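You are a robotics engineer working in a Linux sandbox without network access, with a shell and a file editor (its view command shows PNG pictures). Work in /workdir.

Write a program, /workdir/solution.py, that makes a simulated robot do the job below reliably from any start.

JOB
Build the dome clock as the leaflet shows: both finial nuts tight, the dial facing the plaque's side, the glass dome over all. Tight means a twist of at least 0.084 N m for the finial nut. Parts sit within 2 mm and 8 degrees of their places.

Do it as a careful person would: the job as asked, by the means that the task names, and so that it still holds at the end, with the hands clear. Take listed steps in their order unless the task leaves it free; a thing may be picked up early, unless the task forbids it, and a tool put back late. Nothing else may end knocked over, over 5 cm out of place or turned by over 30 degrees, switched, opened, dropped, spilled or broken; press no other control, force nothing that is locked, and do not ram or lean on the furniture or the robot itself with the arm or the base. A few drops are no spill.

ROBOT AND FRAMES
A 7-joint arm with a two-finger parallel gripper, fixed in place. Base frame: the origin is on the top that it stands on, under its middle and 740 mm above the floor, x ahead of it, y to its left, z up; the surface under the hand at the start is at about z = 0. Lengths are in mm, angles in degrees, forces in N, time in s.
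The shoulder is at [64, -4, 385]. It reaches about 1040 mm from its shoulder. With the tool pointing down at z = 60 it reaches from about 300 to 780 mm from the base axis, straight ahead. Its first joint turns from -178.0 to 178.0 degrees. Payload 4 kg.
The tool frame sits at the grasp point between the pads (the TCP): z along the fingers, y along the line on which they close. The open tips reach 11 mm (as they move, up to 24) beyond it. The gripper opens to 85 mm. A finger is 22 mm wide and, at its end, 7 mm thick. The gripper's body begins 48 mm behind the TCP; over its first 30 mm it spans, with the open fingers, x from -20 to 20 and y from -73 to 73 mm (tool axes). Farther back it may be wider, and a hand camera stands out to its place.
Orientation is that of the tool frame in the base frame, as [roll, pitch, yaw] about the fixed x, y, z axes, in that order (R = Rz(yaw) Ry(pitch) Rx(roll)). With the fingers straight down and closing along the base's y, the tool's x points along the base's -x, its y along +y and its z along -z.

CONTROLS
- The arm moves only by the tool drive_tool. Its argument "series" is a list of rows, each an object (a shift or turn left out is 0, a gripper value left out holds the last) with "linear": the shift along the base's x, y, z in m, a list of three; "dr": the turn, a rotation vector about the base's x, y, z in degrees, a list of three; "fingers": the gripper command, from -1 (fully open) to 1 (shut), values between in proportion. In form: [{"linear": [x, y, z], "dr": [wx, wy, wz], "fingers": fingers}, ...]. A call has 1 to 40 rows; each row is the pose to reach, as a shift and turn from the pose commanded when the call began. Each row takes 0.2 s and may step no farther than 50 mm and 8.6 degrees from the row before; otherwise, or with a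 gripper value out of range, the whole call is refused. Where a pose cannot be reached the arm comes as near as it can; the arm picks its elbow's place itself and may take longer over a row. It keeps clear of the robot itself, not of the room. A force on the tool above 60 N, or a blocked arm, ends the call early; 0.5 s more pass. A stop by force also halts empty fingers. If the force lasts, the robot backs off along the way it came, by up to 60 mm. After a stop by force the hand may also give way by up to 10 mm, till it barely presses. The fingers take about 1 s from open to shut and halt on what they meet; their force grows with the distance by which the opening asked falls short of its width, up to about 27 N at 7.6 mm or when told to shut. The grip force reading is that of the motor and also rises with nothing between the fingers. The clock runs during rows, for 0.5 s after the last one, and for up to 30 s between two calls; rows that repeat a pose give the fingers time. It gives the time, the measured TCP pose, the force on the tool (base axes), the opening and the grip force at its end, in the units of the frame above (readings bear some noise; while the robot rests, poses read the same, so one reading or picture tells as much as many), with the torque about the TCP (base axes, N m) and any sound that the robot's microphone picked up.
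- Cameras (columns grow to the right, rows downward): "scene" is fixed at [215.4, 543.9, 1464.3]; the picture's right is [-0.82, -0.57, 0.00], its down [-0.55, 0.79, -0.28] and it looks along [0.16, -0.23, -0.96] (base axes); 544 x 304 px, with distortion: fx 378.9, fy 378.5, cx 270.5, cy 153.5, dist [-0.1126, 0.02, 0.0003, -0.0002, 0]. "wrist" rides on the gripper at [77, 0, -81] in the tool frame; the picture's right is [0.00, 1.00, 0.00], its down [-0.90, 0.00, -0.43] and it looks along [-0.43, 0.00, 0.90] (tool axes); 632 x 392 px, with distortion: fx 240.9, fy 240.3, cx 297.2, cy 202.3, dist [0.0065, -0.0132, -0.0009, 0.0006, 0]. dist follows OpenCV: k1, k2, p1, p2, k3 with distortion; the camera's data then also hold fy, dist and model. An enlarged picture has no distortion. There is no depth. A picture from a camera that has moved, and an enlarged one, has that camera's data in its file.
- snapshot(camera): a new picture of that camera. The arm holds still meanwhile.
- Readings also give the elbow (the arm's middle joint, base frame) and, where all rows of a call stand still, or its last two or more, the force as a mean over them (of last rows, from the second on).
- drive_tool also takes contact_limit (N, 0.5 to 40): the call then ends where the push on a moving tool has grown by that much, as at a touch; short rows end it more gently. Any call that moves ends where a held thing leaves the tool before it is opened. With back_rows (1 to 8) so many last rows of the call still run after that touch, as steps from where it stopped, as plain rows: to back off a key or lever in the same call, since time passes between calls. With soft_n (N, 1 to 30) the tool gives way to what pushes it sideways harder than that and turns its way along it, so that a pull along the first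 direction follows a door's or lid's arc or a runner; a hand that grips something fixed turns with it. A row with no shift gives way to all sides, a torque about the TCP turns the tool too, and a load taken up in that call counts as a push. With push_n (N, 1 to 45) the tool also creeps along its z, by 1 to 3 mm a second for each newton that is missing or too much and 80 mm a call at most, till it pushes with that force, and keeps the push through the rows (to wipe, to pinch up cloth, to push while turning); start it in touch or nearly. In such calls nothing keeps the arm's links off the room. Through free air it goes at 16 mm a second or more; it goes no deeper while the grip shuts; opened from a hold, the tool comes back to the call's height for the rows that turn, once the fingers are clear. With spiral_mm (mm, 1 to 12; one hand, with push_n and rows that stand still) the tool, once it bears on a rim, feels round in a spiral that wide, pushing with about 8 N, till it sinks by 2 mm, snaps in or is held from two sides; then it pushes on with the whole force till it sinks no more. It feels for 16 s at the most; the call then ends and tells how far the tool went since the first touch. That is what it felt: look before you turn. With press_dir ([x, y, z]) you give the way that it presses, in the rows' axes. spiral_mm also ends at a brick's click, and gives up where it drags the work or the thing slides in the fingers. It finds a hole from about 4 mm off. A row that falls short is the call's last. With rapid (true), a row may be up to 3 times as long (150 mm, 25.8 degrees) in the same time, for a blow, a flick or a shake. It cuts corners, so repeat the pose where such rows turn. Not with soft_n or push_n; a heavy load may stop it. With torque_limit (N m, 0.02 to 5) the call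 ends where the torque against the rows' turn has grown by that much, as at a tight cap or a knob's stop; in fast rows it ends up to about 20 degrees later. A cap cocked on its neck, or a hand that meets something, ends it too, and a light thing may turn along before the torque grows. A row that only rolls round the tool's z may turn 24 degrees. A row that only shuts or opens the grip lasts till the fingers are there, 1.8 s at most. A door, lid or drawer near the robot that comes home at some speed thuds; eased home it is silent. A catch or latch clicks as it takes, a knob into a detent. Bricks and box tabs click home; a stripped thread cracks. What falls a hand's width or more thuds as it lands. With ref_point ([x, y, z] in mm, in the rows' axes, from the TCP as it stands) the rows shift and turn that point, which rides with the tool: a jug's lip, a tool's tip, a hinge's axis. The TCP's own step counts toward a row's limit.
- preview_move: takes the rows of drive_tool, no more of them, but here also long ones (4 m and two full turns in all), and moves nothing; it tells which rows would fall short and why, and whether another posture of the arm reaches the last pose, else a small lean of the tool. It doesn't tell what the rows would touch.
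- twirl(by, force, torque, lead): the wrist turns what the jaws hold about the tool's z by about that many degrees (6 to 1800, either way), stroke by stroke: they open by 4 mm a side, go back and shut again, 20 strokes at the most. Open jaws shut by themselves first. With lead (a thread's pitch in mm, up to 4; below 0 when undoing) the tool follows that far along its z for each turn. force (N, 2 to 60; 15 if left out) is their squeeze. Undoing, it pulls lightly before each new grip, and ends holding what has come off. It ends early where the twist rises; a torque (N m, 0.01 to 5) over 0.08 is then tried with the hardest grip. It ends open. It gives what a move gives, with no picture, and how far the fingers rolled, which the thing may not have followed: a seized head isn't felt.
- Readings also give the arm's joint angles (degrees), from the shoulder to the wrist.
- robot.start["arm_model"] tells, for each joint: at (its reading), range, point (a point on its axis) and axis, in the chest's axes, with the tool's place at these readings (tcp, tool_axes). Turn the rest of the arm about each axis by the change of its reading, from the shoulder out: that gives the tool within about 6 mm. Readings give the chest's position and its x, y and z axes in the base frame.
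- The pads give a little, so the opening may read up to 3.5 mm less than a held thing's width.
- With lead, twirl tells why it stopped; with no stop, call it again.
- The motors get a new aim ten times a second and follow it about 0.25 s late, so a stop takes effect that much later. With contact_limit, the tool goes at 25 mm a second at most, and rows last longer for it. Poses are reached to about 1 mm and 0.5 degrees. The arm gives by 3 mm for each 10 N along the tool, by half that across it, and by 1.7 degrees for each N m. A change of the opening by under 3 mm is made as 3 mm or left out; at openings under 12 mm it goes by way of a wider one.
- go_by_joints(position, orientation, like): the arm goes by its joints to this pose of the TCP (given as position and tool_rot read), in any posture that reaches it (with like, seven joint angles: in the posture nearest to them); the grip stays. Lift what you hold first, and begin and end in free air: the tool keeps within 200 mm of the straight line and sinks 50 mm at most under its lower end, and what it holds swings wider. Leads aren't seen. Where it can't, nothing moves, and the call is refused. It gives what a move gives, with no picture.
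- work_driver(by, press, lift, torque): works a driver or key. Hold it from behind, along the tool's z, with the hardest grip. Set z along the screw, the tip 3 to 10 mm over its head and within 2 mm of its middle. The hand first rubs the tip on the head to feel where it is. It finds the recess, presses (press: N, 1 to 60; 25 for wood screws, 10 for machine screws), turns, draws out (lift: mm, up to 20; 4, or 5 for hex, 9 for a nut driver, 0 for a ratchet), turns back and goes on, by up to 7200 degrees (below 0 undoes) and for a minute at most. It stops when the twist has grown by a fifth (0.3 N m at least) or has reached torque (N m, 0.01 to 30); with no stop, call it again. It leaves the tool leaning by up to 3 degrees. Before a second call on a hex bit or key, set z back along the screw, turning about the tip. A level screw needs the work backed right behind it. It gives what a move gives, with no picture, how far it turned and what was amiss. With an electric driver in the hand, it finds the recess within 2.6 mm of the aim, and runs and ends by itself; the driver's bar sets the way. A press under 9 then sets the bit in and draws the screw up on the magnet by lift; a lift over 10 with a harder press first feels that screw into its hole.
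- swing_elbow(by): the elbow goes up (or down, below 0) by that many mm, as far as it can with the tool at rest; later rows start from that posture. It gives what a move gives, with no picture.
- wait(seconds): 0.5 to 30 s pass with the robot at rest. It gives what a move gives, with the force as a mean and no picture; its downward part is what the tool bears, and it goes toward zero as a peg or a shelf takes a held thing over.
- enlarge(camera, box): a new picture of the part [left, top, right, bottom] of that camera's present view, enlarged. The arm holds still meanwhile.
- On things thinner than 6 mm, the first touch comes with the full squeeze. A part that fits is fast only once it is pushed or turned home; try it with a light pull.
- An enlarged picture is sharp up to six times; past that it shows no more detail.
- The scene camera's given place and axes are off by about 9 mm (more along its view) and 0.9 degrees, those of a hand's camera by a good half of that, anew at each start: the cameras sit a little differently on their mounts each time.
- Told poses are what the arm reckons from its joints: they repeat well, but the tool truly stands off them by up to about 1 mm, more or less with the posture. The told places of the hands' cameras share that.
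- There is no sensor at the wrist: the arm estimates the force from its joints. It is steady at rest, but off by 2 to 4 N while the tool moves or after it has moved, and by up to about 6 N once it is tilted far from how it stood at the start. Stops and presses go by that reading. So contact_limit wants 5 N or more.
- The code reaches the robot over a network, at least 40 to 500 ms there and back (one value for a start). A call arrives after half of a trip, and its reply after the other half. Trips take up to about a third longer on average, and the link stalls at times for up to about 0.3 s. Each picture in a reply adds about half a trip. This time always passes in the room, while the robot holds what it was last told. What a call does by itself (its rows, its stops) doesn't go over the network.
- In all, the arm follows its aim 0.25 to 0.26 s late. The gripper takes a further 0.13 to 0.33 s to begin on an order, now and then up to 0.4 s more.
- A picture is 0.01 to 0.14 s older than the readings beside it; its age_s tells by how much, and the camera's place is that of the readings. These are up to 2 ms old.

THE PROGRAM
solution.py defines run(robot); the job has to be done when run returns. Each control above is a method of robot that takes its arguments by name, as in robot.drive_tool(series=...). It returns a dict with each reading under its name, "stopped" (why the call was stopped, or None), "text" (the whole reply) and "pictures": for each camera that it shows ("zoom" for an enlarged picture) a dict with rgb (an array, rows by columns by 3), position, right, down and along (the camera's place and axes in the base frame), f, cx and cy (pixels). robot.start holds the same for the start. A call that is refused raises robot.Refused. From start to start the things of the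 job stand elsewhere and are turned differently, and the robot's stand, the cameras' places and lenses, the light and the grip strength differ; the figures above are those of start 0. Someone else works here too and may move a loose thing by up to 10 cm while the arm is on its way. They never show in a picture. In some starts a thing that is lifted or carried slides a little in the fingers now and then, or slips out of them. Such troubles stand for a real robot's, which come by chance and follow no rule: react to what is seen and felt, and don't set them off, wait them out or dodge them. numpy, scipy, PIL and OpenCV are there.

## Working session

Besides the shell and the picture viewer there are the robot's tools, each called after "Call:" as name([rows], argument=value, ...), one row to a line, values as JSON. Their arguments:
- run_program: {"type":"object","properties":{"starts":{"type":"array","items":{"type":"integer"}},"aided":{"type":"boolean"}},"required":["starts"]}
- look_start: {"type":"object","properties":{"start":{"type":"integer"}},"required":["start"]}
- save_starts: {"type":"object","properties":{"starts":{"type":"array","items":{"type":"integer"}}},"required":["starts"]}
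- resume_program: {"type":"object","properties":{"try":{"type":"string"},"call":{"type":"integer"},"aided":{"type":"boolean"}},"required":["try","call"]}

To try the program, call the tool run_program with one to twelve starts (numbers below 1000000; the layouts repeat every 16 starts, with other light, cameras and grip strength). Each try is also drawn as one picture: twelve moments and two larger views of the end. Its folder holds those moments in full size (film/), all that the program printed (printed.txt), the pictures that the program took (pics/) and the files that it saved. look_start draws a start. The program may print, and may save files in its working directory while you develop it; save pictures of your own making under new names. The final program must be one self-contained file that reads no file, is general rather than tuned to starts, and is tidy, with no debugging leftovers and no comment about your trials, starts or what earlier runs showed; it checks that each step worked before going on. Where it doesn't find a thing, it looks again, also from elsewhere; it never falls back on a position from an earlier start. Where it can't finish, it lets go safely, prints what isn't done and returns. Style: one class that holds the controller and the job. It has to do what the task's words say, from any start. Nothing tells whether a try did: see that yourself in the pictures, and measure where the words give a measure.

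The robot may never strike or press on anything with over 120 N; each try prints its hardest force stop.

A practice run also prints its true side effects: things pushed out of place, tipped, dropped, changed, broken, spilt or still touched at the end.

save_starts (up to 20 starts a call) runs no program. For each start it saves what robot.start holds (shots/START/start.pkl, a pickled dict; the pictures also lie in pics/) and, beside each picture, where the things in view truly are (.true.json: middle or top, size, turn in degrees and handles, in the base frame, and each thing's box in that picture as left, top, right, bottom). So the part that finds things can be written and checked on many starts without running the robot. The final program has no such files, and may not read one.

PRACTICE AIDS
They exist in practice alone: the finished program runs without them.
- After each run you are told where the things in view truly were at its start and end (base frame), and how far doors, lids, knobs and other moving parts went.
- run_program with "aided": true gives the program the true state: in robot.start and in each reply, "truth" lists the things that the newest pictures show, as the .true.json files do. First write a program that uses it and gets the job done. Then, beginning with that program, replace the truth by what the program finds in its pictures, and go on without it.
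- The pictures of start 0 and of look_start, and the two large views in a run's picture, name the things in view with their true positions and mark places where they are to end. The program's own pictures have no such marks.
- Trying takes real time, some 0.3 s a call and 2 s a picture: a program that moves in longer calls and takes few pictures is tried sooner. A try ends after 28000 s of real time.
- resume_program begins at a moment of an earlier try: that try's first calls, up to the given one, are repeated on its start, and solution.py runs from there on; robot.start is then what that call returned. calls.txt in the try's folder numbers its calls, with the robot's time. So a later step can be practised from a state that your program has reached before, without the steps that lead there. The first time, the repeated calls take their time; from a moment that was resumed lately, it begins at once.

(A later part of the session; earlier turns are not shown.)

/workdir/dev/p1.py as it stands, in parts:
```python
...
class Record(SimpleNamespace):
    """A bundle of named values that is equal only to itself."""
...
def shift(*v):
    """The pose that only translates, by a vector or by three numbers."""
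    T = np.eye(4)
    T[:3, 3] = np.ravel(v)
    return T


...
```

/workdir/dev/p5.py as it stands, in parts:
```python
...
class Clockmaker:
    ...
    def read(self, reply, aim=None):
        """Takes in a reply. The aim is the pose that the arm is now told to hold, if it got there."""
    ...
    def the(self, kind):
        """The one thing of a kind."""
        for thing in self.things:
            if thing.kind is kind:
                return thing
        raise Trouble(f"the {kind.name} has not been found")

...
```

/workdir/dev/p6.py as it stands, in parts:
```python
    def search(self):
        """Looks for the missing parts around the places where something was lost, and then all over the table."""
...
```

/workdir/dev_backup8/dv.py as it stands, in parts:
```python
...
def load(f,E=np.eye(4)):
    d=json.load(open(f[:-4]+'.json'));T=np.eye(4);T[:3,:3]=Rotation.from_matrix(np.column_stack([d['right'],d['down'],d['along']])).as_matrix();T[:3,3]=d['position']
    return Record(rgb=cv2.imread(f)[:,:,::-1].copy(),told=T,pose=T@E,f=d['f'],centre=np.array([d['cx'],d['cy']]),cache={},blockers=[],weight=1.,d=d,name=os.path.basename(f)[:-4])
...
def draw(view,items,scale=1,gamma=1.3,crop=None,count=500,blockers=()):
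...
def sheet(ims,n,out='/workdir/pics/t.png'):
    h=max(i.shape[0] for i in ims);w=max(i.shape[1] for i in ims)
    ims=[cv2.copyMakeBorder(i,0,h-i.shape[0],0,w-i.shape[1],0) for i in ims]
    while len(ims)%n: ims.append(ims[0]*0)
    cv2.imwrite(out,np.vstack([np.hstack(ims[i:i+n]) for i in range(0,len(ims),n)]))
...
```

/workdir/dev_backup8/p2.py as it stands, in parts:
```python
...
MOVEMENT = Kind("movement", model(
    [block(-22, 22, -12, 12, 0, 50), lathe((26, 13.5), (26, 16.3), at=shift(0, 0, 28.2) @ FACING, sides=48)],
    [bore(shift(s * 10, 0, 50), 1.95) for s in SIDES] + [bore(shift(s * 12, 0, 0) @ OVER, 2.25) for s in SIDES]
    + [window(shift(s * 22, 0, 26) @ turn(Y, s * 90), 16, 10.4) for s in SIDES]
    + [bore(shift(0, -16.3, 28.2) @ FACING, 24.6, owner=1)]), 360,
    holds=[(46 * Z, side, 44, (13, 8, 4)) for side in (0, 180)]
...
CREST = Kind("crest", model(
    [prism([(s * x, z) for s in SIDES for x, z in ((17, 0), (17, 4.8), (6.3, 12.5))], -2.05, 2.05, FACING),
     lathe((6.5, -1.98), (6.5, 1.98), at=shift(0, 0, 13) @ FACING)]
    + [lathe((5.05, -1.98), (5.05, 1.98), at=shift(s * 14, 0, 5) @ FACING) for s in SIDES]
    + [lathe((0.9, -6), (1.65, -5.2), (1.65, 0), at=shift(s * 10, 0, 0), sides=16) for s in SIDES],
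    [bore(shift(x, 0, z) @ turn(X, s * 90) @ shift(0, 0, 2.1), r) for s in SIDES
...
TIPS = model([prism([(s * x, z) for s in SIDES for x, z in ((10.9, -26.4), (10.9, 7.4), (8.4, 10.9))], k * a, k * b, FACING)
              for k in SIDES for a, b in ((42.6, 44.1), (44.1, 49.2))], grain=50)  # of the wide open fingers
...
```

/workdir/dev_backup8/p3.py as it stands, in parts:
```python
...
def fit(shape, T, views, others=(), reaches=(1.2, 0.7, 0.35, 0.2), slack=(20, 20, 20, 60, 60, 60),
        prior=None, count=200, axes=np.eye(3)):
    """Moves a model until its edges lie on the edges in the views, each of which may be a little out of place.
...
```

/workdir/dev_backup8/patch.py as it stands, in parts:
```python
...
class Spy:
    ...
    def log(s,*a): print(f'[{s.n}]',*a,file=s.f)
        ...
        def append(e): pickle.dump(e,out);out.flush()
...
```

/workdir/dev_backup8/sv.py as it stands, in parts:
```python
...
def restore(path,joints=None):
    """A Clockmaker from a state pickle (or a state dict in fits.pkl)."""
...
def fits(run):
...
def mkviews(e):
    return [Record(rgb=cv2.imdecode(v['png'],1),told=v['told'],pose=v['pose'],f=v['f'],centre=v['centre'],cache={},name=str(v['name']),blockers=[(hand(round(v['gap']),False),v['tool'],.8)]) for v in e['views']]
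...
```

```bash
cd /workdir; sed -n 135,233p dev/p2.py | cut -c1-190; sed -n 70,119p dev/p4.py
```

```text
SHOULDER = np.array([60.0, 0.0, 384.8])
UPPER_ARM, FOREARM, WRIST = 420.8, 314.3, 309.5
RANGES = np.array([160, 116, 90, 144, 150, 110, 163])
MAST = 86.0  # beyond this angle of the first joint the upper arm nears the mast on the robot's stand


def fingertip(gap):
    """How far the fingertips reach beyond the TCP at an opening."""
    return np.sqrt(57.5 ** 2 - (gap / 2 - 5.7) ** 2) - 33


@lru_cache(None)
def hand(gap, whole=True):
    """The gripper in the tool frame, whole or only as far as its own camera sees it."""
    y, z = gap / 2, fingertip(gap)
    side = frame(Y, X)
    links = [([(y, z), (y + 7.5, z), (y + 7.5, z - 37.5), (y, z - 37.5)], 11),
             ([(y + 7, z - 7), (y + 13, z - 7), (y + 19, z - 35), (y + 7, z - 35)], 9),
             ([(y, z - 40), (y + 8, z - 36), (y + 17, z - 38), (y + 17, z - 50), (y + 1, z - 56)], 15),
             ([(y + 16, z - 41), (y + 31, z - 43), (y + 34, z - 52), (y / 5 + 63, z - 92), (30, -88)], 13),
             ([(y * 0.8 + 1, z * 0.75 - 51), (y * 0.8 + 14, z * 0.75 - 51), (24, -80), (5, -80)], 20)]
    solids = [prism([(s * a, b) for a, b in outline], -half, half, side) for outline, half in links for s in (1, -1)]
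    solids.append(block(-20, 20, -40, 40, -80, -50))
    if whole:
        solids += [lathe((36, -74), (46, -105), (48, -355), sides=12), block(56, 108, -24, 24, -114, -70),
                   block(0, 77, -49, 49, -192, -130), block(-64, 0, -26, 26, -143, -103)]
    return model(solids, grain=50)


TIPS = model([prism([(s * x, z) for s in SIDES for x, z in ((10.9, -26.4), (10.9, 7.4), (8.4, 10.9))], k * a, k * b, FACING)
              for k in SIDES for a, b in ((42.6, 44.1), (44.1, 49.2))], grain=50)  # of the wide open fingers


def excess(q):
    """By how much joint angles go beyond each of the limits within which the arm moves with ease."""
    return np.r_[np.abs(q) - RANGES, q[0] - MAST, 15 - q[3]]


def posture(T, near):
    """Joint angles, well within their ranges, that put the tool at a pose, and how awkward they are.

    There are none for a pose from which the wrist could not rise past the shoulder.
    """
    wrist = T[:3, 3] - WRIST * T[:3, 2] - SHOULDER
    span = np.linalg.norm(wrist)
    best = None, np.inf
    if span > 726 or np.linalg.norm(np.maximum(wrist, [-np.inf, -np.inf, 0])) < 262:
        return best
    elbow = np.degrees(np.arccos((span ** 2 - UPPER_ARM ** 2 - FOREARM ** 2) / (2 * UPPER_ARM * FOREARM)))
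    for swivel in (0, 15, -15, 30, -30, 45, -45):
        bent = turn(Z, -swivel) @ turn(Y, elbow)
        v = UPPER_ARM * Z + FOREARM * bent[:3, 2]
        out = wrist[0] ** 2 + wrist[1] ** 2 - v[1] ** 2
        if out < 40 ** 2 or abs(swivel) > best[1]:
            continue
        first = bearing(wrist) - bearing([out ** 0.5, v[1]])
        second = bearing([wrist[2], out ** 0.5]) - bearing([v[2], v[0]])
        rest = (turn(Z, first) @ turn(Y, second) @ bent)[:3, :3].T @ T[:3, :3] * [-1, -1, 1]
        a, b = bearing(rest[:, 2]), angle(rest[:, 2], Z)
        c = bearing(((turn(Z, a) @ turn(Y, b))[:3, :3].T @ rest)[:, 0])
        for fifth, sixth, seventh in ((-a, b, -c), (180 - a, -b, 180 - c)):
            q = wrap(np.array([first, second, swivel, elbow, fifth, sixth, seventh]))
            cost = abs(swivel) + 0.3 * abs(q[4]) + max(0, 12 - abs(q[5])) + 0.05 * np.abs(q - near).sum()
            if cost < best[1] and excess(q).max() < 0:
                best = q, cost
    return best[0], best[1] + 3 * max(0, elbow - 128)


def limbs(q):
    """The elbow's and the wrist's places and the tool's pose at some joint angles."""
    elbow = shift(SHOULDER) @ turn(Z, q[0]) @ turn(Y, q[1]) @ turn(Z, -q[2]) @ shift(Z * UPPER_ARM)
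    wrist = elbow @ turn(Y, q[3]) @ turn(Z, -q[4]) @ shift(Z * FOREARM)
    return elbow[:3, 3], wrist[:3, 3], wrist @ turn(Y, q[5]) @ turn(Z, 180 - q[6]) @ shift(Z * WRIST)


def nudged(q, T):
    """Joint angles near to q that come close to a pose near to theirs."""
    for _ in range(3):
        here = limbs(q)[2]
        gaps = [np.r_[U[:3, 3] - here[:3, 3], 5 * twist(here, U)] for U in [T] + [limbs(q + e)[2] for e in np.eye(7)]]
        q = q + np.linalg.lstsq(np.vstack([np.transpose(gaps[1:]), 0.5 * np.eye(7)]), np.r_[gaps[0], np.zeros(7)])[0]
    return q


def legs(start, end):
    """The joint angles that part a move into legs which are short and hardly sag."""
    for count in range(int(np.abs(end - start).max() / 70) + 1, 10):
        joints = np.linspace(start, end, 2 * count + 1)
        heights = np.array([limbs(q)[2][2, 3] for q in joints])
        if np.all(heights[1::2] > np.minimum(heights[:-1:2], heights[2::2]) - 30):
            break
    return joints[2::2]


def passes(elbow, wrist, cloud):
    """Whether the forearm stays clear of a cloud of points, leaving out those on the robot's own stand."""
    points = cloud[(cloud[:, 2] > min(elbow[2], wrist[2]) - 60) & (np.hypot(cloud[:, 0], cloud[:, 1]) > 220)] - wrist
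    along = np.clip(points @ unit(elbow - wrist), 0, FOREARM)
    return not np.any(np.linalg.norm(points - along[:, None] * unit(elbow - wrist), axis=1) < 60)

def find_mat(views):
    """The pose of the green work mat, with x along it and y away from the robot, and the shades of the wooden boards on it."""
    points = grid(-300, 1100, -700, 1000, 5.0)
    layers = [flatten(view, cv2.GaussianBlur(shades(view), (0, 0), 1.2), points, open_sight(view)) for view in views]
    green = np.max([np.where(shown, np.minimum(s[..., 1] - s[..., 0], 2 * (s[..., 1] - s[..., 2]) + 0.25), -1)
                    for s, shown in layers], axis=0)
    mask = (green > np.sort(green, axis=None)[-1000] - 0.12).astype(np.uint8)
    mask = cv2.morphologyEx(mask, cv2.MORPH_OPEN, np.ones((4, 4), np.uint8))
    rough = patches(np.float32(mask), points, lambda x, y: np.maximum(abs(x) - 410, abs(y) - 145), 40, range(0, 180, 3), 450)[0]
    mask &= np.all(np.abs(carry(inverse(rough), points)) < [440, 170, 1], axis=-1)  # the glass of the dome looks green, too
    if not mask.any():
        raise Trouble("the work mat is not in sight")
    centre, size, direction = cv2.minAreaRect(points[mask > 0][:, :2].astype(np.float32))
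    mat = shift(*centre, 0) @ turn(Z, direction + 90 * (size[0] < size[1]))
    mat = mat @ turn(Z, 180 * (mat[:3, 1] @ mat[:3, 3] < 0))
    boards = (mask == 0) & np.all(np.abs(carry(inverse(mat), points)) < [300, 110, 1], axis=-1)
    return mat, tuple(np.median(np.concatenate([s[shown & boards] for s, shown in layers[1:]]), axis=0))


def on_level(poses, sights, height=0.0):
    """Where sight lines, each given in its own camera's frame, meet a level plane."""
    lines = np.einsum("nij,nj->ni", poses[:, :3, :3], sights)
    return poses[:, :2, 3] + lines[:, :2] * ((height - poses[:, 2, 3]) / lines[:, 2])[:, None]


def landmarks(views):
    """Spots that two views from different places both show, as the told poses and the sight lines of both."""
    sift = cv2.SIFT_create(1000, contrastThreshold=0.01, enable_precise_upscale=True)
    marks, pairs = [], []
    for view in views:
        points, looks = sift.detectAndCompute(cv2.cvtColor(view.rgb, cv2.COLOR_RGB2GRAY), open_sight(view))
        if len(points) > 20:
            sights = rays(view, [point.pt for point in points]) @ view.pose[:3, :3]
            poses = np.tile(view.told, (len(points), 1, 1))
            marks.append(Record(looks=looks, sights=sights, poses=poses, places=on_level(poses, sights)))
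    for a, b in combinations(marks, 2):
        near = (cdist(a.places, b.places) < 35).astype(np.uint8)
        if np.abs(a.poses[0] - b.poses[0]).max() > 5 and near.sum() > 500:
            choices = [m for m in cv2.BFMatcher().knnMatch(a.looks, b.looks, 2, near) if len(m) == 2]
            sure = [(m.queryIdx, m.trainIdx) for m, rival in choices if m.distance < min(0.7 * rival.distance, 250)]
            if len(sure) > 5:
                i, j = np.transpose(sure)
                pairs.append((a.poses[i], a.sights[i], b.poses[j], b.sights[j]))
    if not pairs:
        raise Trouble("the hand camera could not be calibrated")
    return [np.concatenate(column) for column in zip(*pairs)]


def calibrate(views):
```

```bash
cd /workdir; cat dev/dv.py | head -30; ls runs/035_start206/pics | head -50 | tr '\n' ' '; head -30 runs/035_start206/log.txt | cut -c1-150; ls dev/t7*.py dev/t8*.py | xargs grep -l -i "TIPS"
```

```text
import sys,glob,json,os
for f in ('p1','p2','p3'):
    if os.path.exists(f'/workdir/dev/{f}.py'): exec(open(f'/workdir/dev/{f}.py').read())
from scipy.optimize import least_squares
np.set_printoptions(suppress=True,precision=2,linewidth=170)
MOUNT=np.eye(4);MOUNT[:3,3]=[77.25,0,-81.2];MOUNT[:3,:3]=np.column_stack([Y,unit([-.9028,0,-.43]),unit([-.43,0,.9028])])
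def load(f,E=np.eye(4)):
    d=json.load(open(f[:-4]+'.json'));T=np.eye(4);T[:3,:3]=Rotation.from_matrix(np.column_stack([d['right'],d['down'],d['along']])).as_matrix();T[:3,3]=d['position']
    return Record(rgb=cv2.imread(f)[:,:,::-1].copy(),told=T,pose=T@E,f=d['f'],centre=np.array([d['cx'],d['cy']]),cache={},blockers=[],weight=1.,d=d,name=os.path.basename(f)[:-4])
def E6(x): return shift(x[:3])@turn(x[3:6])
def draw(view,items,scale=1,gamma=1.3,crop=None,count=500,blockers=()):
    im=(255*(view.rgb[:,:,::-1]/255.)**(1/gamma)).astype('u1');im=cv2.resize(im,None,fx=scale,fy=scale,interpolation=cv2.INTER_CUBIC);allp=[]
    for shape,T in items:
        p,_,_=outline(shape,T,view,blockers,count)
        px=(project(view,carry(T,p))[0]+.5)*scale-.5;allp+=list(px)
        for u in px: cv2.circle(im,(int(u[0]*16),int(u[1]*16)),10,(255,0,200),-1,cv2.LINE_AA,4)
    if crop and allp:
        c=(np.min(allp,0)+np.max(allp,0))/2;im=cv2.getRectSubPix(im,crop,tuple(map(float,c)))
    cv2.putText(im,getattr(view,'name',''),(3,12),0,.4,(255,255,0),1)
    return im
def sheet(ims,n,out='/workdir/pics/t.png'):
    h=max(i.shape[0] for i in ims);w=max(i.shape[1] for i in ims)
    ims=[cv2.copyMakeBorder(i,0,h-i.shape[0],0,w-i.shape[1],0) for i in ims]
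    while len(ims)%n: ims.append(ims[0]*0)
    cv2.imwrite(out,np.vstack([np.hstack(ims[i:i+n]) for i in range(0,len(ims),n)]))
def ba(files,verbose=False):
    V=[load(f) for f in files];sift=cv2.SIFT_create(1200,contrastThreshold=0.01,enable_precise_upscale=True);K=[]
    for v in V:
        k,d=sift.detectAndCompute(cv2.cvtColor(v.rgb,cv2.COLOR_RGB2GRAY),None);K.append((np.array([p.pt for p in k]),d))
    M=[]
000_scene.json 000_scene.png 000_wrist.json 000_wrist.png 001_zoom.json 001_zoom.png 002_zoom.json 002_zoom.png 007_zoom.json 007_zoom.png 012_zoom.json 012_zoom.png 017_zoom.json 017_zoom.png 021_zoom.json 021_zoom.png 022_zoom.json 022_zoom.png 023_zoom.json 023_zoom.png 024_zoom.json 024_zoom.png 029_zoom.json 029_zoom.png 030_zoom.json 030_zoom.png 031_zoom.json 031_zoom.png 032_zoom.json 032_zoom.png 036_zoom.json 036_zoom.png 037_zoom.json 037_zoom.png 038_zoom.json 038_zoom.png 039_zoom.json 039_zoom.png 042_zoom.json 042_zoom.png 043_zoom.json 043_zoom.png 044_zoom.json 044_zoom.png 045_zoom.json 045_zoom.png 050_zoom.json 050_zoom.png 051_zoom.json 051_zoom.png [0] == take_stock  cpu 0
[3]  . drive 5  [503.0, 24.8, 360.3] [179.8, -0.1, 179.8] F [1.6, 0.2, 0.1] g 85.3 q [-34, 33, -61, 88, 29, 76, 150] t 1.8
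[4]  . go_by 0  [522.4, 102.6, 359.9] [-179.9, 0.1, 132.6] F [0.3, -0.3, -0.1] g 85.3 q [11, 25, -2, 84, 1, 72, 119] t 5.5
[5]  . drive 3  [522.5, 102.6, 359.8] [-179.9, 0.0, 132.6] F [0.4, 0.0, 0.2] g 85.3 q [11, 25, -2, 84, 1, 72, 119] t 6.6
[7]  . go_by 0  [522.2, 102.6, 360.3] [179.9, 0.1, 72.5] F [0.5, -0.6, -0.6] g 85.3 q [12, 24, -2, 84, 1, 72, 59] t 10.6
[8]  . go_by 0  [522.8, 102.7, 359.7] [-179.9, 0.1, 12.5] F [-0.9, 0.2, 0.5] g 85.3 q [13, 25, 1, 84, 0, 72, 0] t 14.3
[9]  . drive 3  [522.9, 102.7, 359.7] [-179.9, 0.1, 12.5] F [-0.9, 0.3, 0.5] g 85.3 q [13, 25, 1, 84, 0, 72, 0] t 15.5
[11]  . go_by 0  [523.1, 102.5, 360.0] [-179.9, -0.1, -47.3] F [1.2, 0.9, 0.2] g 85.3 q [13, 24, 1, 84, 0, 72, -59] t 19.4
[12]  . go_by 0  [522.7, 102.6, 360.0] [-179.9, 0.1, -107.4] F [0.3, 0.3, -0.8] g 85.3 q [13, 24, 2, 84, -1, 72, -119] t 23.2
[13]  . drive 3  [522.7, 102.5, 360.0] [-179.9, 0.1, -107.3] F [0.1, 0.2, -0.6] g 85.3 q [13, 24, 2, 84, -1, 72, -119] t 24.3
[14] == survey  cpu 1
[15]  . go_by 0  [597.3, 194.6, 339.9] [179.9, 0.1, -136.1] F [0.0, 0.4, 0.3] g 85.3 q [20, 39, 0, 63, 0, 78, -156] t 27.4
[16]  . drive 3  [597.3, 194.0, 339.7] [179.9, 0.1, -136.1] F [0.1, -0.1, 0.2] g 85.3 q [20, 39, 0, 63, 0, 78, -156] t 28.6
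[21]  . go_by 0  [603.8, 246.6, 341.2] [-180.0, -0.1, -91.1] F [1.6, -0.3, -1.4] g 85.3 q [25, 43, 1, 55, 0, 82, -115] t 31.8
[22]  . go_by 0  [603.0, 299.4, 340.0] [179.9, 0.0, -46.2] F [0.4, 0.0, -0.7] g 85.3 q [29, 47, 0, 47, 0, 86, -75] t 34.6
[23]  . drive 3  [603.0, 299.4, 339.9] [179.9, 0.0, -46.2] F [0.3, -0.1, -0.5] g 85.3 q [29, 47, 0, 47, 0, 86, -75] t 35.8
[28]  . go_by 0  [490.8, 160.0, 340.5] [180.0, 0.0, -46.2] F [1.0, 0.4, 0.5] g 85.3 q [20, 24, 0, 89, 0, 68, -66] t 38.8
[29]  . drive 3  [490.7, 160.1, 340.2] [179.9, 0.0, -46.2] F [1.3, 0.6, 0.6] g 85.3 q [20, 24, 0, 89, 0, 68, -66] t 40.0
[34]  . go_by 0  [369.0, -25.7, 340.2] [180.0, 0.0, -46.2] F [0.9, 0.5, 1.8] g 85.3 q [-3, 5, 2, 114, 0, 61, -41] t 42.5
[35]  . drive 3  [369.0, -25.6, 340.1] [179.9, 0.0, -46.2] F [0.9, 0.6, 1.8] g 85.3 q [-3, 5, 2, 114, 0, 61, -41] t 43.6
[40]  . go_by 0  [413.9, 9.9, 341.5] [179.8, 0.0, -0.9] F [2.2, 0.3, -0.5] g 85.3 q [2, 10, 0, 108, 0, 62, -2] t 46.8
[41]  . go_by 0  [453.5, 55.1, 339.9] [-179.7, 0.0, 44.1] F [0.8, 0.3, 0.2] g 85.3 q [6, 16, -2, 100, 0, 64, 36] t 49.5
[42]  . drive 3  [453.4, 54.9, 340.0] [-179.8, 0.0, 44.0] F [1.0, 0.1, 0.3] g 85.3 q [6, 16, -2, 100, 0, 64, 36] t 50.6
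[47]  . go_by 0  [565.4, 132.1, 351.1] [-179.7, -0.3, 89.0] F [0.6, -0.1, 0.2] g 85.3 q [13, 32, -2, 74, 1, 75, 74] t 53.8
[48]  . go_by 0  [637.1, 226.2, 339.8] [179.9, -0.1, 133.8] F [0.2, -0.2, 0.2] g 85.3 q [21, 47, 0, 48, 0, 86, 113] t 56.5
[49]  . drive 3  [637.1, 225.9, 340.1] [179.8, -0.1, 133.8] F [0.2, -0.2, 0.0] g 85.3 q [21, 47, 0, 48, 0, 86, 112] t 57.6
[54]  . go_by 0  [560.0, 87.8, 340.3] [179.7, -0.1, 133.8] F [0.3, 0.6, -1.5] g 85.3 q [9, 30, -2, 79, 1, 71, 123] t 60.2
[55]  . drive 3  [560.2, 88.2, 339.8] [179.8, -0.1, 133.8] F [0.3, 0.9, -2.1] g 85.3 q [9, 30, -2, 79, 1, 71, 123] t 61.4
[60]  . go_by 0  [372.9, -92.0, 340.1] [179.7, -0.1, 133.8] F [1.4, -0.6, -0.5] g 85.3 q [-15, 7, 2, 112, -1, 61, 151] t 64.1
[61]  . drive 3  [372.8, -92.0, 340.1] [179.8, -0.1, 133.8] F [1.5, -0.6, -0.6] g 85.3 q [-15, 7, 2, 112, 0, 61, 151] t 65.3
```

```bash
cd /workdir; cat > dev/t91.py <<'P'
exec(open('/workdir/dev/sv.py').read())
import re
def setup(d):
    L=open(d+'/log.txt').read()
    off=np.array([float(x) for x in re.search(r'FINGERS \[(.*?)\]',L)[1].split()])
    n=min(int(f.split('_')[-1][:-4]) for f in glob.glob(d+'/state_*.pkl'))
    s=pickle.load(open(f'{d}/state_{n}.pkl','rb'))
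    camera=shift(-off)@s['mount']@s['correction']
    fs=sorted(glob.glob(d+'/pics/0[0-9][0-9]_zoom.png'))[2:2+35]
    V=[load(f) for f in fs]
    return camera,V,off,s
if __name__=='__main__':
  ims=[]
  for d in sorted(glob.glob('/workdir/runs/035_start*')):
    camera,V,off,s=setup(d)
    R=[Record(rgb=v.rgb,f=v.f,centre=v.centre,pose=camera,blockers=[],name=v.name) for v in V[6::4]]
    F=[fit(TIPS,np.eye(4),[r],(),(2,1.2,.7,.35,.2),(3,3,3,.01,.01,.01),count=400) for r in R]
    print(d[-3:],off,' '.join(f'({T[0,3]:.1f},{T[2,3]:.1f}|{sh:.2f})' for T,sh,_ in F))
    if d[-3:] in('206','205','204'): ims+=[draw(R[k],[(TIPS,F[k][0])],1,count=150) for k in (0,3)]
  sheet(ims,2)
P
python3 dev/t91.py
```

```text
195 [0.05 0.   0.09] (-0.1,-0.1|0.74) (-0.1,-0.1|0.77) (-0.0,-0.1|0.76) (-0.1,-0.1|0.73) (-0.1,-0.1|0.74) (-0.0,-0.1|0.78) (-0.0,-0.1|0.79) (-0.0,-0.1|0.75)
196 [0.22 0.   0.22] (-0.2,-0.2|0.70) (-0.2,-0.2|0.70) (-0.2,-0.2|0.70) (-0.2,-0.2|0.68) (-0.2,-0.2|0.69) (-0.2,-0.2|0.73) (-0.2,-0.2|0.75) (-0.2,-0.2|0.72)
197 [0.21 0.   0.21] (-0.2,-0.2|0.70) (-0.2,-0.2|0.74) (-0.2,-0.2|0.71) (-0.2,-0.2|0.69) (-0.2,-0.2|0.72) (-0.2,-0.2|0.74) (-0.2,-0.2|0.77) (-0.2,-0.2|0.74)
198 [0.12 0.   0.56] (-0.1,-0.6|0.74) (-0.1,-0.6|0.76) (-0.1,-0.6|0.75) (-0.1,-0.6|0.71) (-0.1,-0.5|0.73) (-0.1,-0.6|0.76) (-0.1,-0.6|0.78) (-0.1,-0.6|0.76)
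199 [0.07 0.   0.06] (-0.1,-0.1|0.77) (-0.1,-0.1|0.80) (-0.1,-0.1|0.79) (-0.1,-0.1|0.75) (-0.1,-0.1|0.78) (-0.1,-0.1|0.81) (-0.1,-0.1|0.80) (-0.1,-0.1|0.80)
200 [ 0.16 -0.    0.16] (-0.2,-0.1|0.73) (-0.2,-0.2|0.77) (-0.2,-0.1|0.70) (-0.2,-0.1|0.75) (-0.2,-0.2|0.74) (-0.2,-0.2|0.75) (-0.2,-0.2|0.77) (-0.2,-0.2|0.78)
201 [-0.06  0.   -0.15] (0.1,0.1|0.67) (0.1,0.1|0.68) (0.1,0.1|0.68) (0.1,0.2|0.62) (0.1,0.2|0.65) (0.0,0.2|0.69) (0.1,0.1|0.69) (0.1,0.2|0.69)
202 [ 0.02 -0.    0.19] (-0.0,-0.2|0.83) (-0.0,-0.2|0.81) (-0.0,-0.2|0.82) (-0.0,-0.2|0.79) (-0.0,-0.2|0.82) (-0.0,-0.2|0.82) (-0.0,-0.2|0.80) (-0.0,-0.2|0.80)
203 [0.04 0.   0.18] (-0.0,-0.2|0.76) (-0.1,-0.2|0.82) (-0.0,-0.2|0.79) (-0.0,-0.2|0.75) (-0.0,-0.2|0.77) (-0.0,-0.2|0.82) (-0.0,-0.2|0.83) (-0.0,-0.2|0.82)
204 [ 0.1   0.   -0.14] (-0.1,0.1|0.65) (-0.1,0.1|0.65) (-0.1,0.1|0.66) (-0.1,0.1|0.62) (-0.1,0.1|0.63) (-0.1,0.2|0.69) (-0.1,0.2|0.70) (-0.1,0.1|0.68)
205 [-0.05 -0.    0.91] (0.0,-0.8|0.76) (0.0,-0.9|0.75) (0.1,-0.9|0.73) (0.0,-0.9|0.72) (0.0,-0.9|0.65) (0.1,-0.9|0.66) (0.1,-0.9|0.71) (0.1,-0.9|0.74)
206 [0.01 0.   1.91] (-0.0,-1.9|0.61) (-0.0,-1.9|0.60) (-0.0,-1.9|0.59) (-0.0,-1.9|0.57) (-0.0,-1.9|0.58) (0.0,-1.9|0.63) (0.0,-1.9|0.64) (-0.0,-1.9|0.60)
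```

View /workdir/pics/t.png

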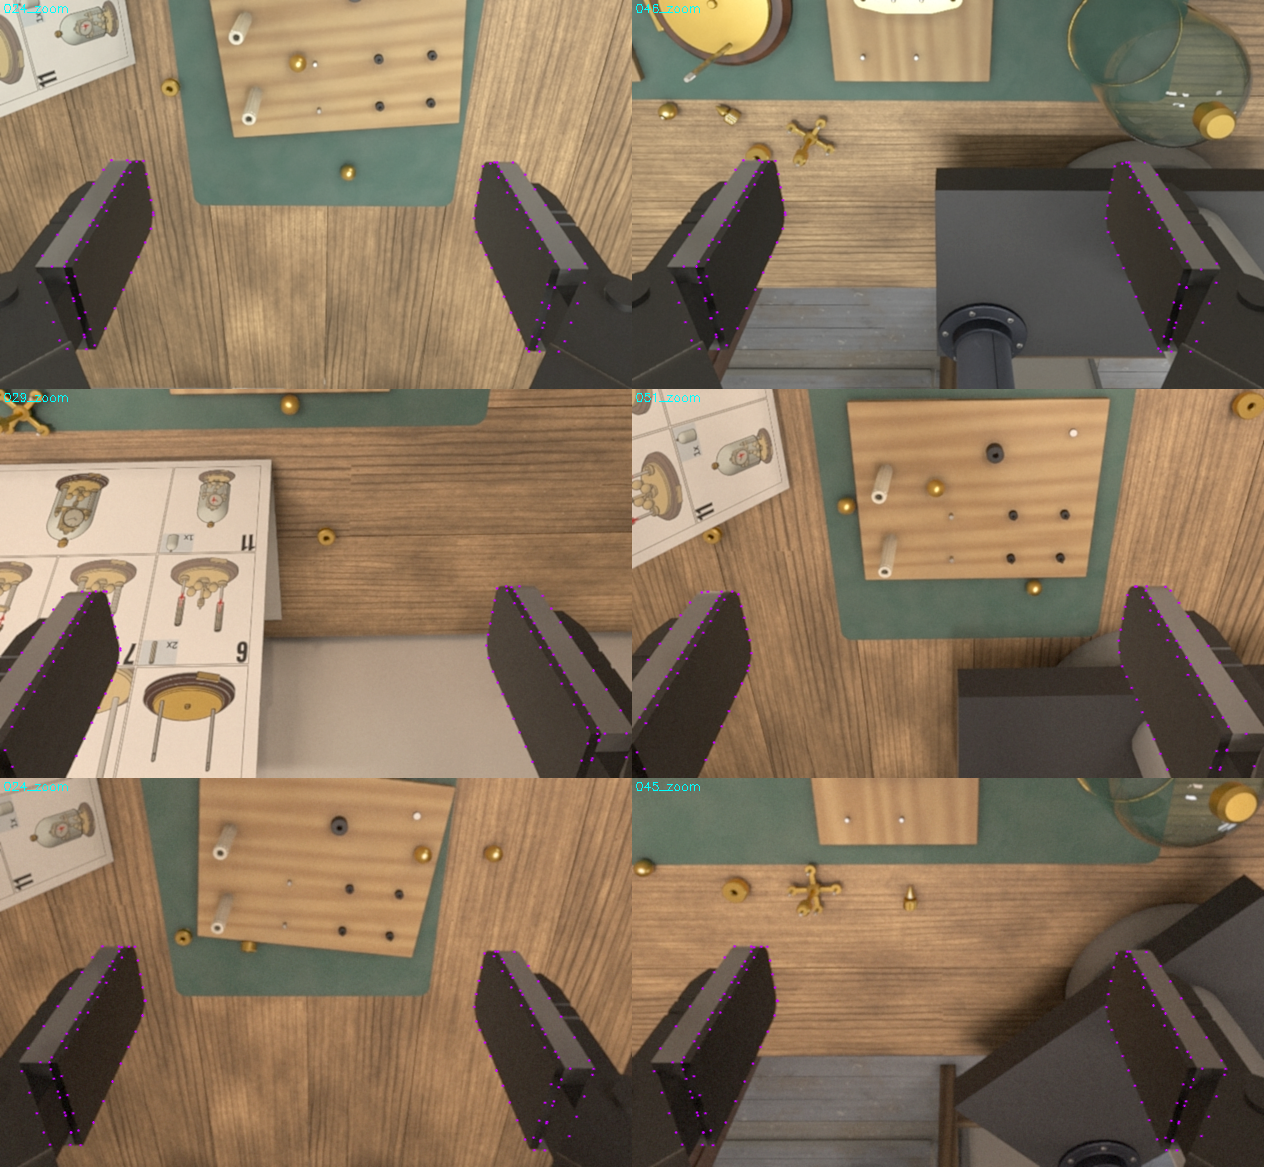

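```bash
cd /workdir; grep -l spiral dev/*.py dev_backup*/* runs/*/solution.py 2>/dev/null | head; n=$(grep -m1 -o '^\[[0-9]*\] == insert crest' runs/035_start205/log.txt | tr -dc 0-9); echo $n; dev/lg 035_start205 $n $((n+70)) 'settle|L[0-9]|TROUBLE' 150
```

```text
1424
[1424] fit settle crest [1424] d [ 0.67 -0.07 0 ] w [-0.03 1.29 -0.01] share 0.52 len 17
[1427] fit settle crest [1427] d [ 0. 0.03 -0.03] w [0.01 0.52 0.02] share 0.42 len 12
[1430] fit settle crest [1430] d [ 0.05 -0.03 0.04] w [ 0.01 -0.46 0.01] share 0.50 len 16
[1435] fit settle crest [1435] d [0.01 0.01 0.05] w [ 0.02 -0.34 0.01] share 0.42 len 14
[1438] fit settle crest [1438] d [ 0.03 -0.02 0.01] w [ 0.01 -0.15 -0. ] share 0.47 len 15
[1443] fit settle crest [1443] d [-0.01 -0. -0.02] w [0.01 0.22 0.01] share 0.36 len 11
[1446] fit settle crest [1446] d [-0.08 -0.04 -0.09] w [-0.03 -0.23 -0.01] share 0.43 len 11
[1451] fit settle crest [1451] d [ 0.01 0.02 -0.03] w [-0.04 0.03 -0. ] share 0.42 len 12
[1454] fit settle crest [1454] d [ 0.04 -0.01 0. ] w [-0.03 0.24 -0.01] share 0.49 len 15
[1459] fit settle crest [1459] d [ 0.01 0.02 -0.01] w [-0.03 0.17 -0. ] share 0.42 len 11
[1462] fit settle crest [1462] d [-0.01 0.02 -0.04] w [-0.04 0.05 -0. ] share 0.48 len 13
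[1467] fit settle crest [1467] d [ 0.04 -0.01 0.04] w [-0.04 -0.43 -0.01] share 0.46 len 15
[1470] fit settle crest [1470] d [ 0.03 -0. -0.03] w [-0.03 0.42 -0.01] share 0.47 len 12
[1475] fit settle crest [1475] d [-0.01 0.02 -0.03] w [-0.02 0.12 0. ] share 0.45 len 12
[1478] fit settle crest [1478] d [-0. -0. -0.02] w [-0.02 0.05 0. ] share 0.47 len 12
[1483] fit settle crest [1483] d [ 0. 0.01 -0.01] w [-0.02 0.15 0. ] share 0.46 len 14
[1486] fit settle crest [1486] d [ 0. -0.02 -0.04] w [-0. 0.57 -0.01] share 0.52 len 16
[1490] !! TROUBLE in insert the crest does not go on
[1490] !! TROUBLE in assemble the crest does not go on
```

```bash
cd /workdir; awk -F'[][]' '$2>=1424 && $2<=1490' runs/035_start205/log.txt | grep -v 'off aim\|TEXT' | grep -E 'contact|refit mov|drive' | sed -e 's/ q \[.*\] t [0-9.]*//; s/STOP.*row \([0-9]*\).*/STOP \1/' | cut -c1-140 | head -70
```

```text
[1426]  . drive 3  [466.0, 213.9, 185.2] [179.5, 1.1, 178.0] F [-0.9, 0.2, 1.4] g 4.1
[1428]   fit refit movement [1427] d [-0.06  0.1  -0.02] w [-0.   -0.    0.01] share 0.68 len 88
[1429]  . drive 5  [466.2, 214.1, 180.1] [179.5, 1.8, 178.0] F [-1.4, 0.3, -0.4] g 4.1
[1431]   fit refit movement [1430] d [-0.06  0.31 -0.05] w [-0.   -0.   -0.38] share 0.55 len 84
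[1432]  . drive 4  [466.4, 214.2, 177.7] [179.5, 1.2, 178.9] F [-0.7, 0.3, -0.4] g 4.1
[1433]  . drive 11 {'contact_limit': 6} [466.4, 214.3, 175.7] [179.5, 1.1, 178.9] F [-0.9, 0.5, 0.4] g 4.1 STOP 10
[1434]  . drive 5  [466.5, 214.4, 183.5] [179.5, 1.2, 178.9] F [-1.8, 0.2, -2.2] g 4.1
[1436]   fit refit movement [1435] d [ 0.05 -0.3  -0.03] w [0.   0.   0.13] share 0.66 len 84
[1437]  . drive 4  [467.0, 213.8, 180.3] [179.5, 1.2, 178.0] F [-0.7, -0.1, -1.3] g 4.1
[1439]   fit refit movement [1438] d [0.04 0.   0.03] w [-0.   0.   0.1] share 0.66 len 99
[1440]  . drive 4  [467.2, 213.9, 178.3] [179.4, 1.2, 178.0] F [-1.2, 0.1, 0.0] g 4.1
[1441]  . drive 11 {'contact_limit': 10} [467.4, 213.9, 175.8] [179.4, 1.1, 178.0] F [-2.2, -1.2, 6.4] g 4.1
[1442]  . drive 6  [467.1, 213.6, 183.5] [179.4, 1.2, 178.0] F [-2.1, -0.6, -3.3] g 4.1
[1444]   fit refit movement [1443] d [ 0.01 -0.02  0.01] w [ 0.   -0.    0.03] share 0.67 len 85
[1445]  . drive 7  [472.8, 213.3, 178.2] [179.3, -11.9, 178.1] F [-1.1, -1.0, -0.1] g 4.1
[1447]   fit refit movement [1446] d [ 0.    0.   -0.03] w [-0.  0.  0.] share 0.55 len 92
[1448]  . drive 4  [473.0, 213.6, 176.2] [179.3, -11.9, 178.1] F [-1.3, -0.5, 1.7] g 4.1
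[1449]  . drive 11 {'contact_limit': 10} [474.1, 213.8, 172.3] [179.3, -11.9, 178.0] F [-2.3, -0.6, 6.1] g 4.1
[1450]  . drive 6  [472.9, 213.8, 180.4] [179.4, -12.0, 178.0] F [-0.7, 0.2, -2.6] g 4.1
[1452]   fit refit movement [1451] d [ 0.44 -0.24  0.05] w [ 0.01  0.01 -0.06] share 0.56 len 90
[1453]  . drive 4  [473.6, 213.3, 177.2] [179.4, -12.0, 178.0] F [-0.1, 0.2, -0.8] g 4.1
[1455]   fit refit movement [1454] d [0.02 0.   0.01] w [-0.    0.    0.01] share 0.53 len 87
[1456]  . drive 4  [473.5, 213.4, 176.0] [179.4, -12.0, 178.0] F [-0.7, 0.3, 2.2] g 4.1
[1457]  . drive 11 {'contact_limit': 10} [472.7, 213.5, 172.2] [179.3, -11.9, 178.0] F [-1.7, 0.2, 4.9] g 4.1
[1458]  . drive 6  [473.7, 213.6, 180.3] [179.4, -12.0, 178.0] F [-1.2, -0.2, -2.7] g 4.1
[1460]   fit refit movement [1459] d [ 0.09  0.1  -0.02] w [-0.    0.    0.09] share 0.54 len 86
[1461]  . drive 4  [474.0, 213.1, 177.7] [179.7, -11.6, 178.0] F [-1.3, -0.1, -1.2] g 4.1
[1463]   fit refit movement [1462] d [-0.02 -0.03 -0.  ] w [-0.    0.    0.18] share 0.54 len 86
[1464]  . drive 4  [473.8, 213.4, 176.5] [179.7, -11.7, 178.0] F [-2.5, -0.8, 2.7] g 4.1
[1465]  . drive 11 {'contact_limit': 10} [473.6, 213.8, 176.3] [179.7, -11.7, 178.0] F [-1.5, -0.6, 0.4] g 4.1 STOP 9
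[1466]  . drive 4  [473.0, 214.0, 179.6] [179.3, -11.3, 177.5] F [-0.8, -1.8, -1.1] g 4.1
[1468]   fit refit movement [1467] d [-0.04  0.08 -0.04] w [-0.   -0.   -0.01] share 0.55 len 85
[1469]  . drive 4  [473.2, 214.1, 177.0] [179.4, -12.0, 178.0] F [-1.1, -0.4, -1.1] g 4.1
[1471]   fit refit movement [1470] d [ 0.09 -0.    0.  ] w [-0.    0.    0.05] share 0.54 len 87
[1472]  . drive 4  [472.8, 214.3, 174.3] [179.7, -11.6, 177.9] F [-1.1, 0.0, -0.1] g 4.1
[1473]  . drive 11 {'contact_limit': 10} [472.4, 214.4, 172.0] [179.8, -11.4, 177.8] F [-1.0, -1.6, 6.6] g 4.1
[1474]  . drive 6  [472.8, 214.5, 179.7] [179.7, -11.5, 177.9] F [-1.1, 0.4, -2.3] g 4.1
[1476]   fit refit movement [1475] d [-0.31  0.21 -0.06] w [-0.   -0.01 -0.12] share 0.58 len 89
[1477]  . drive 4  [472.8, 214.5, 176.2] [179.3, -11.2, 178.0] F [-0.4, 0.5, -0.5] g 4.1
[1479]   fit refit movement [1478] d [0.14 0.05 0.02] w [ 0.   0.  -0.1] share 0.54 len 88
[1480]  . drive 4  [472.6, 214.3, 175.7] [179.3, -11.2, 178.0] F [-1.7, -0.6, 3.3] g 4.1
[1481]  . drive 11 {'contact_limit': 10} [473.2, 214.1, 172.0] [179.3, -11.1, 178.0] F [-2.6, -0.7, 7.2] g 4.1
[1482]  . drive 6  [473.2, 213.9, 179.6] [179.3, -11.2, 178.0] F [-0.1, -0.3, -0.4] g 4.1
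[1484]   fit refit movement [1483] d [0.1  0.05 0.03] w [-0.    0.   -0.02] share 0.54 len 85
[1485]  . drive 4  [473.3, 214.1, 176.5] [179.3, -11.2, 178.0] F [-0.1, -0.3, 0.3] g 4.1
[1487]   fit refit movement [1486] d [ 0.04 -0.08 -0.01] w [ 0.    0.   -0.01] share 0.60 len 97
[1488]  . drive 4  [473.0, 214.3, 176.0] [179.6, -10.9, 177.9] F [-1.5, -0.8, 3.3] g 4.1
[1489]  . drive 11 {'contact_limit': 10} [473.0, 214.3, 176.2] [179.3, -10.5, 177.9] F [-1.3, -1.6, 0.8] g 4.1 STOP 8
[1490]  . drive 4  [472.7, 214.4, 179.4] [179.7, -10.8, 177.9] F [-0.4, -0.5, -1.7] g 4.1
```

```bash
cd /workdir; cat > dev/t92.py <<'P'
exec(open('/workdir/dev/sv.py').read())
ims=[]
for run,ns in (('035_start205',(1430,1438,1443,1446,1454,1470)),('035_start206',(1799,1807,1823))):
  L=fits(run)
  for e in L:
    if e['n'] in ns and e['who']=='settle':
        v=mkviews(e)[0];c=restore(e['state']);m=c.the(MOVEMENT)
        ims.append(draw(v,[(CREST.shape,e['pose']),(MOVEMENT.shape,m.pose)],1,count=150,blockers=v.blockers)[:, 110:520])
sheet(ims,3)
P
python3 dev/t92.py
```

```text
(no output)
```

View /workdir/pics/t.png

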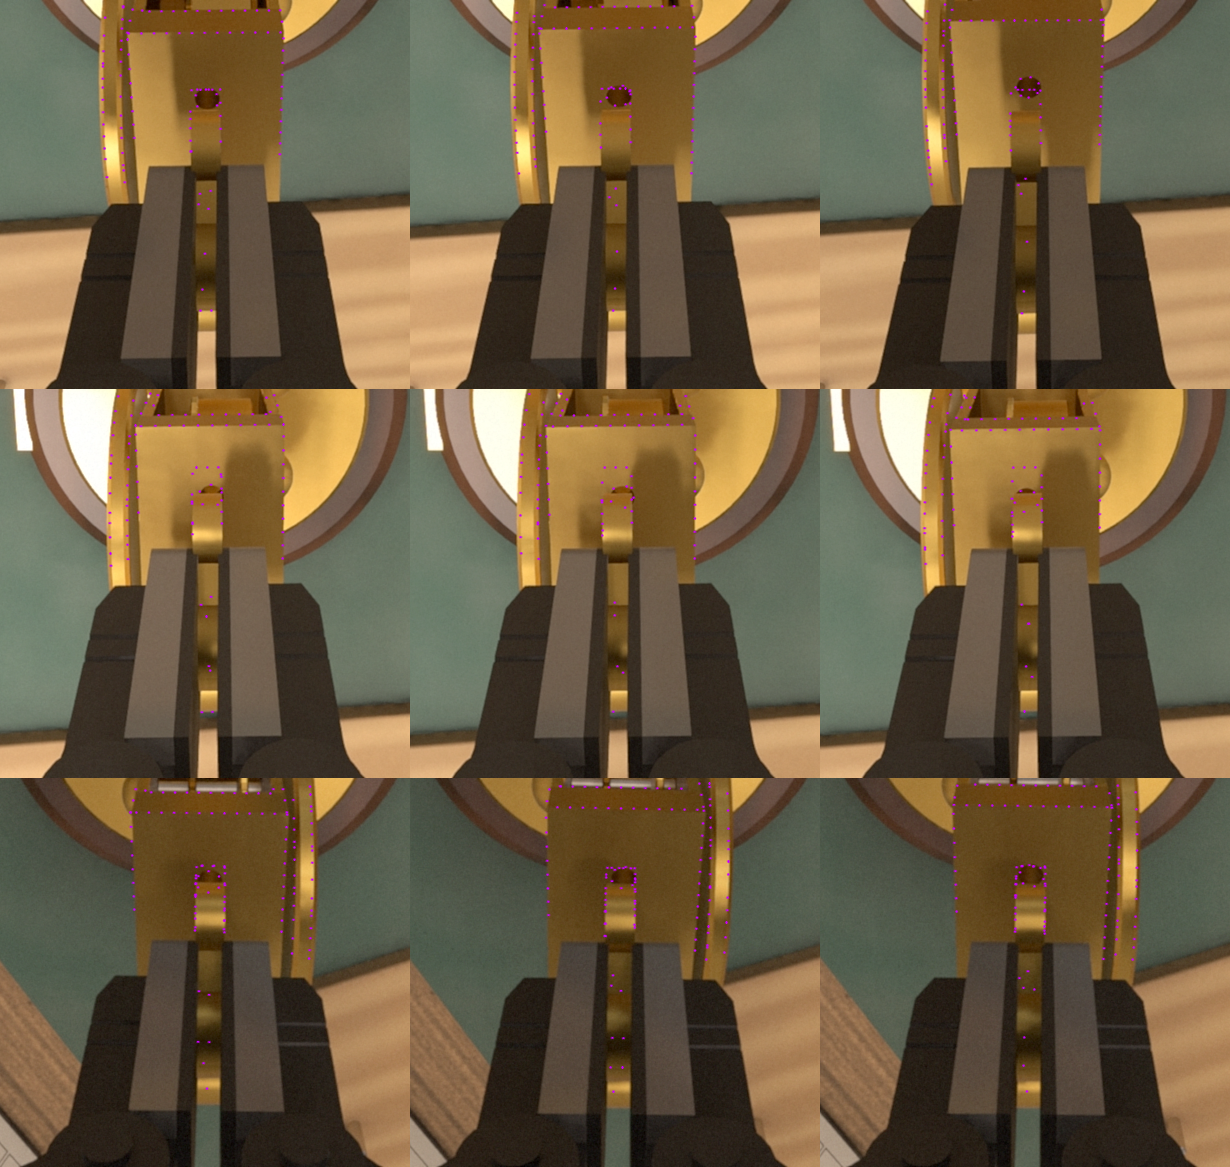

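```bash
cd /workdir; cat > dev/t93.py <<'P'
exec(open('/workdir/dev/sv.py').read())
ims=[]
for run in ('035_start196','035_start198','035_start200','035_start202','035_start203','035_start195'):
  L=[e for e in fits(run) if e['who']=='settle' and e['kind']=='crest']
  e=L[-1]
  v=mkviews(e)[0];c=restore(e['state']);m=c.the(MOVEMENT)
  ims.append(draw(v,[(CREST.shape,e['pose'])],1,count=150,blockers=v.blockers)[:, 110:520])
L=[e for e in fits('035_start206') if e['who']=='recognise' and e['kind']=='crest']
for e in L[-1:]:
    for v in mkviews(e): ims.append(draw(v,[(CREST.shape,e['pose'])],2,count=200,crop=(410,392)))
sheet(ims,3)
P
python3 dev/t93.py
```

```text
(no output)
```

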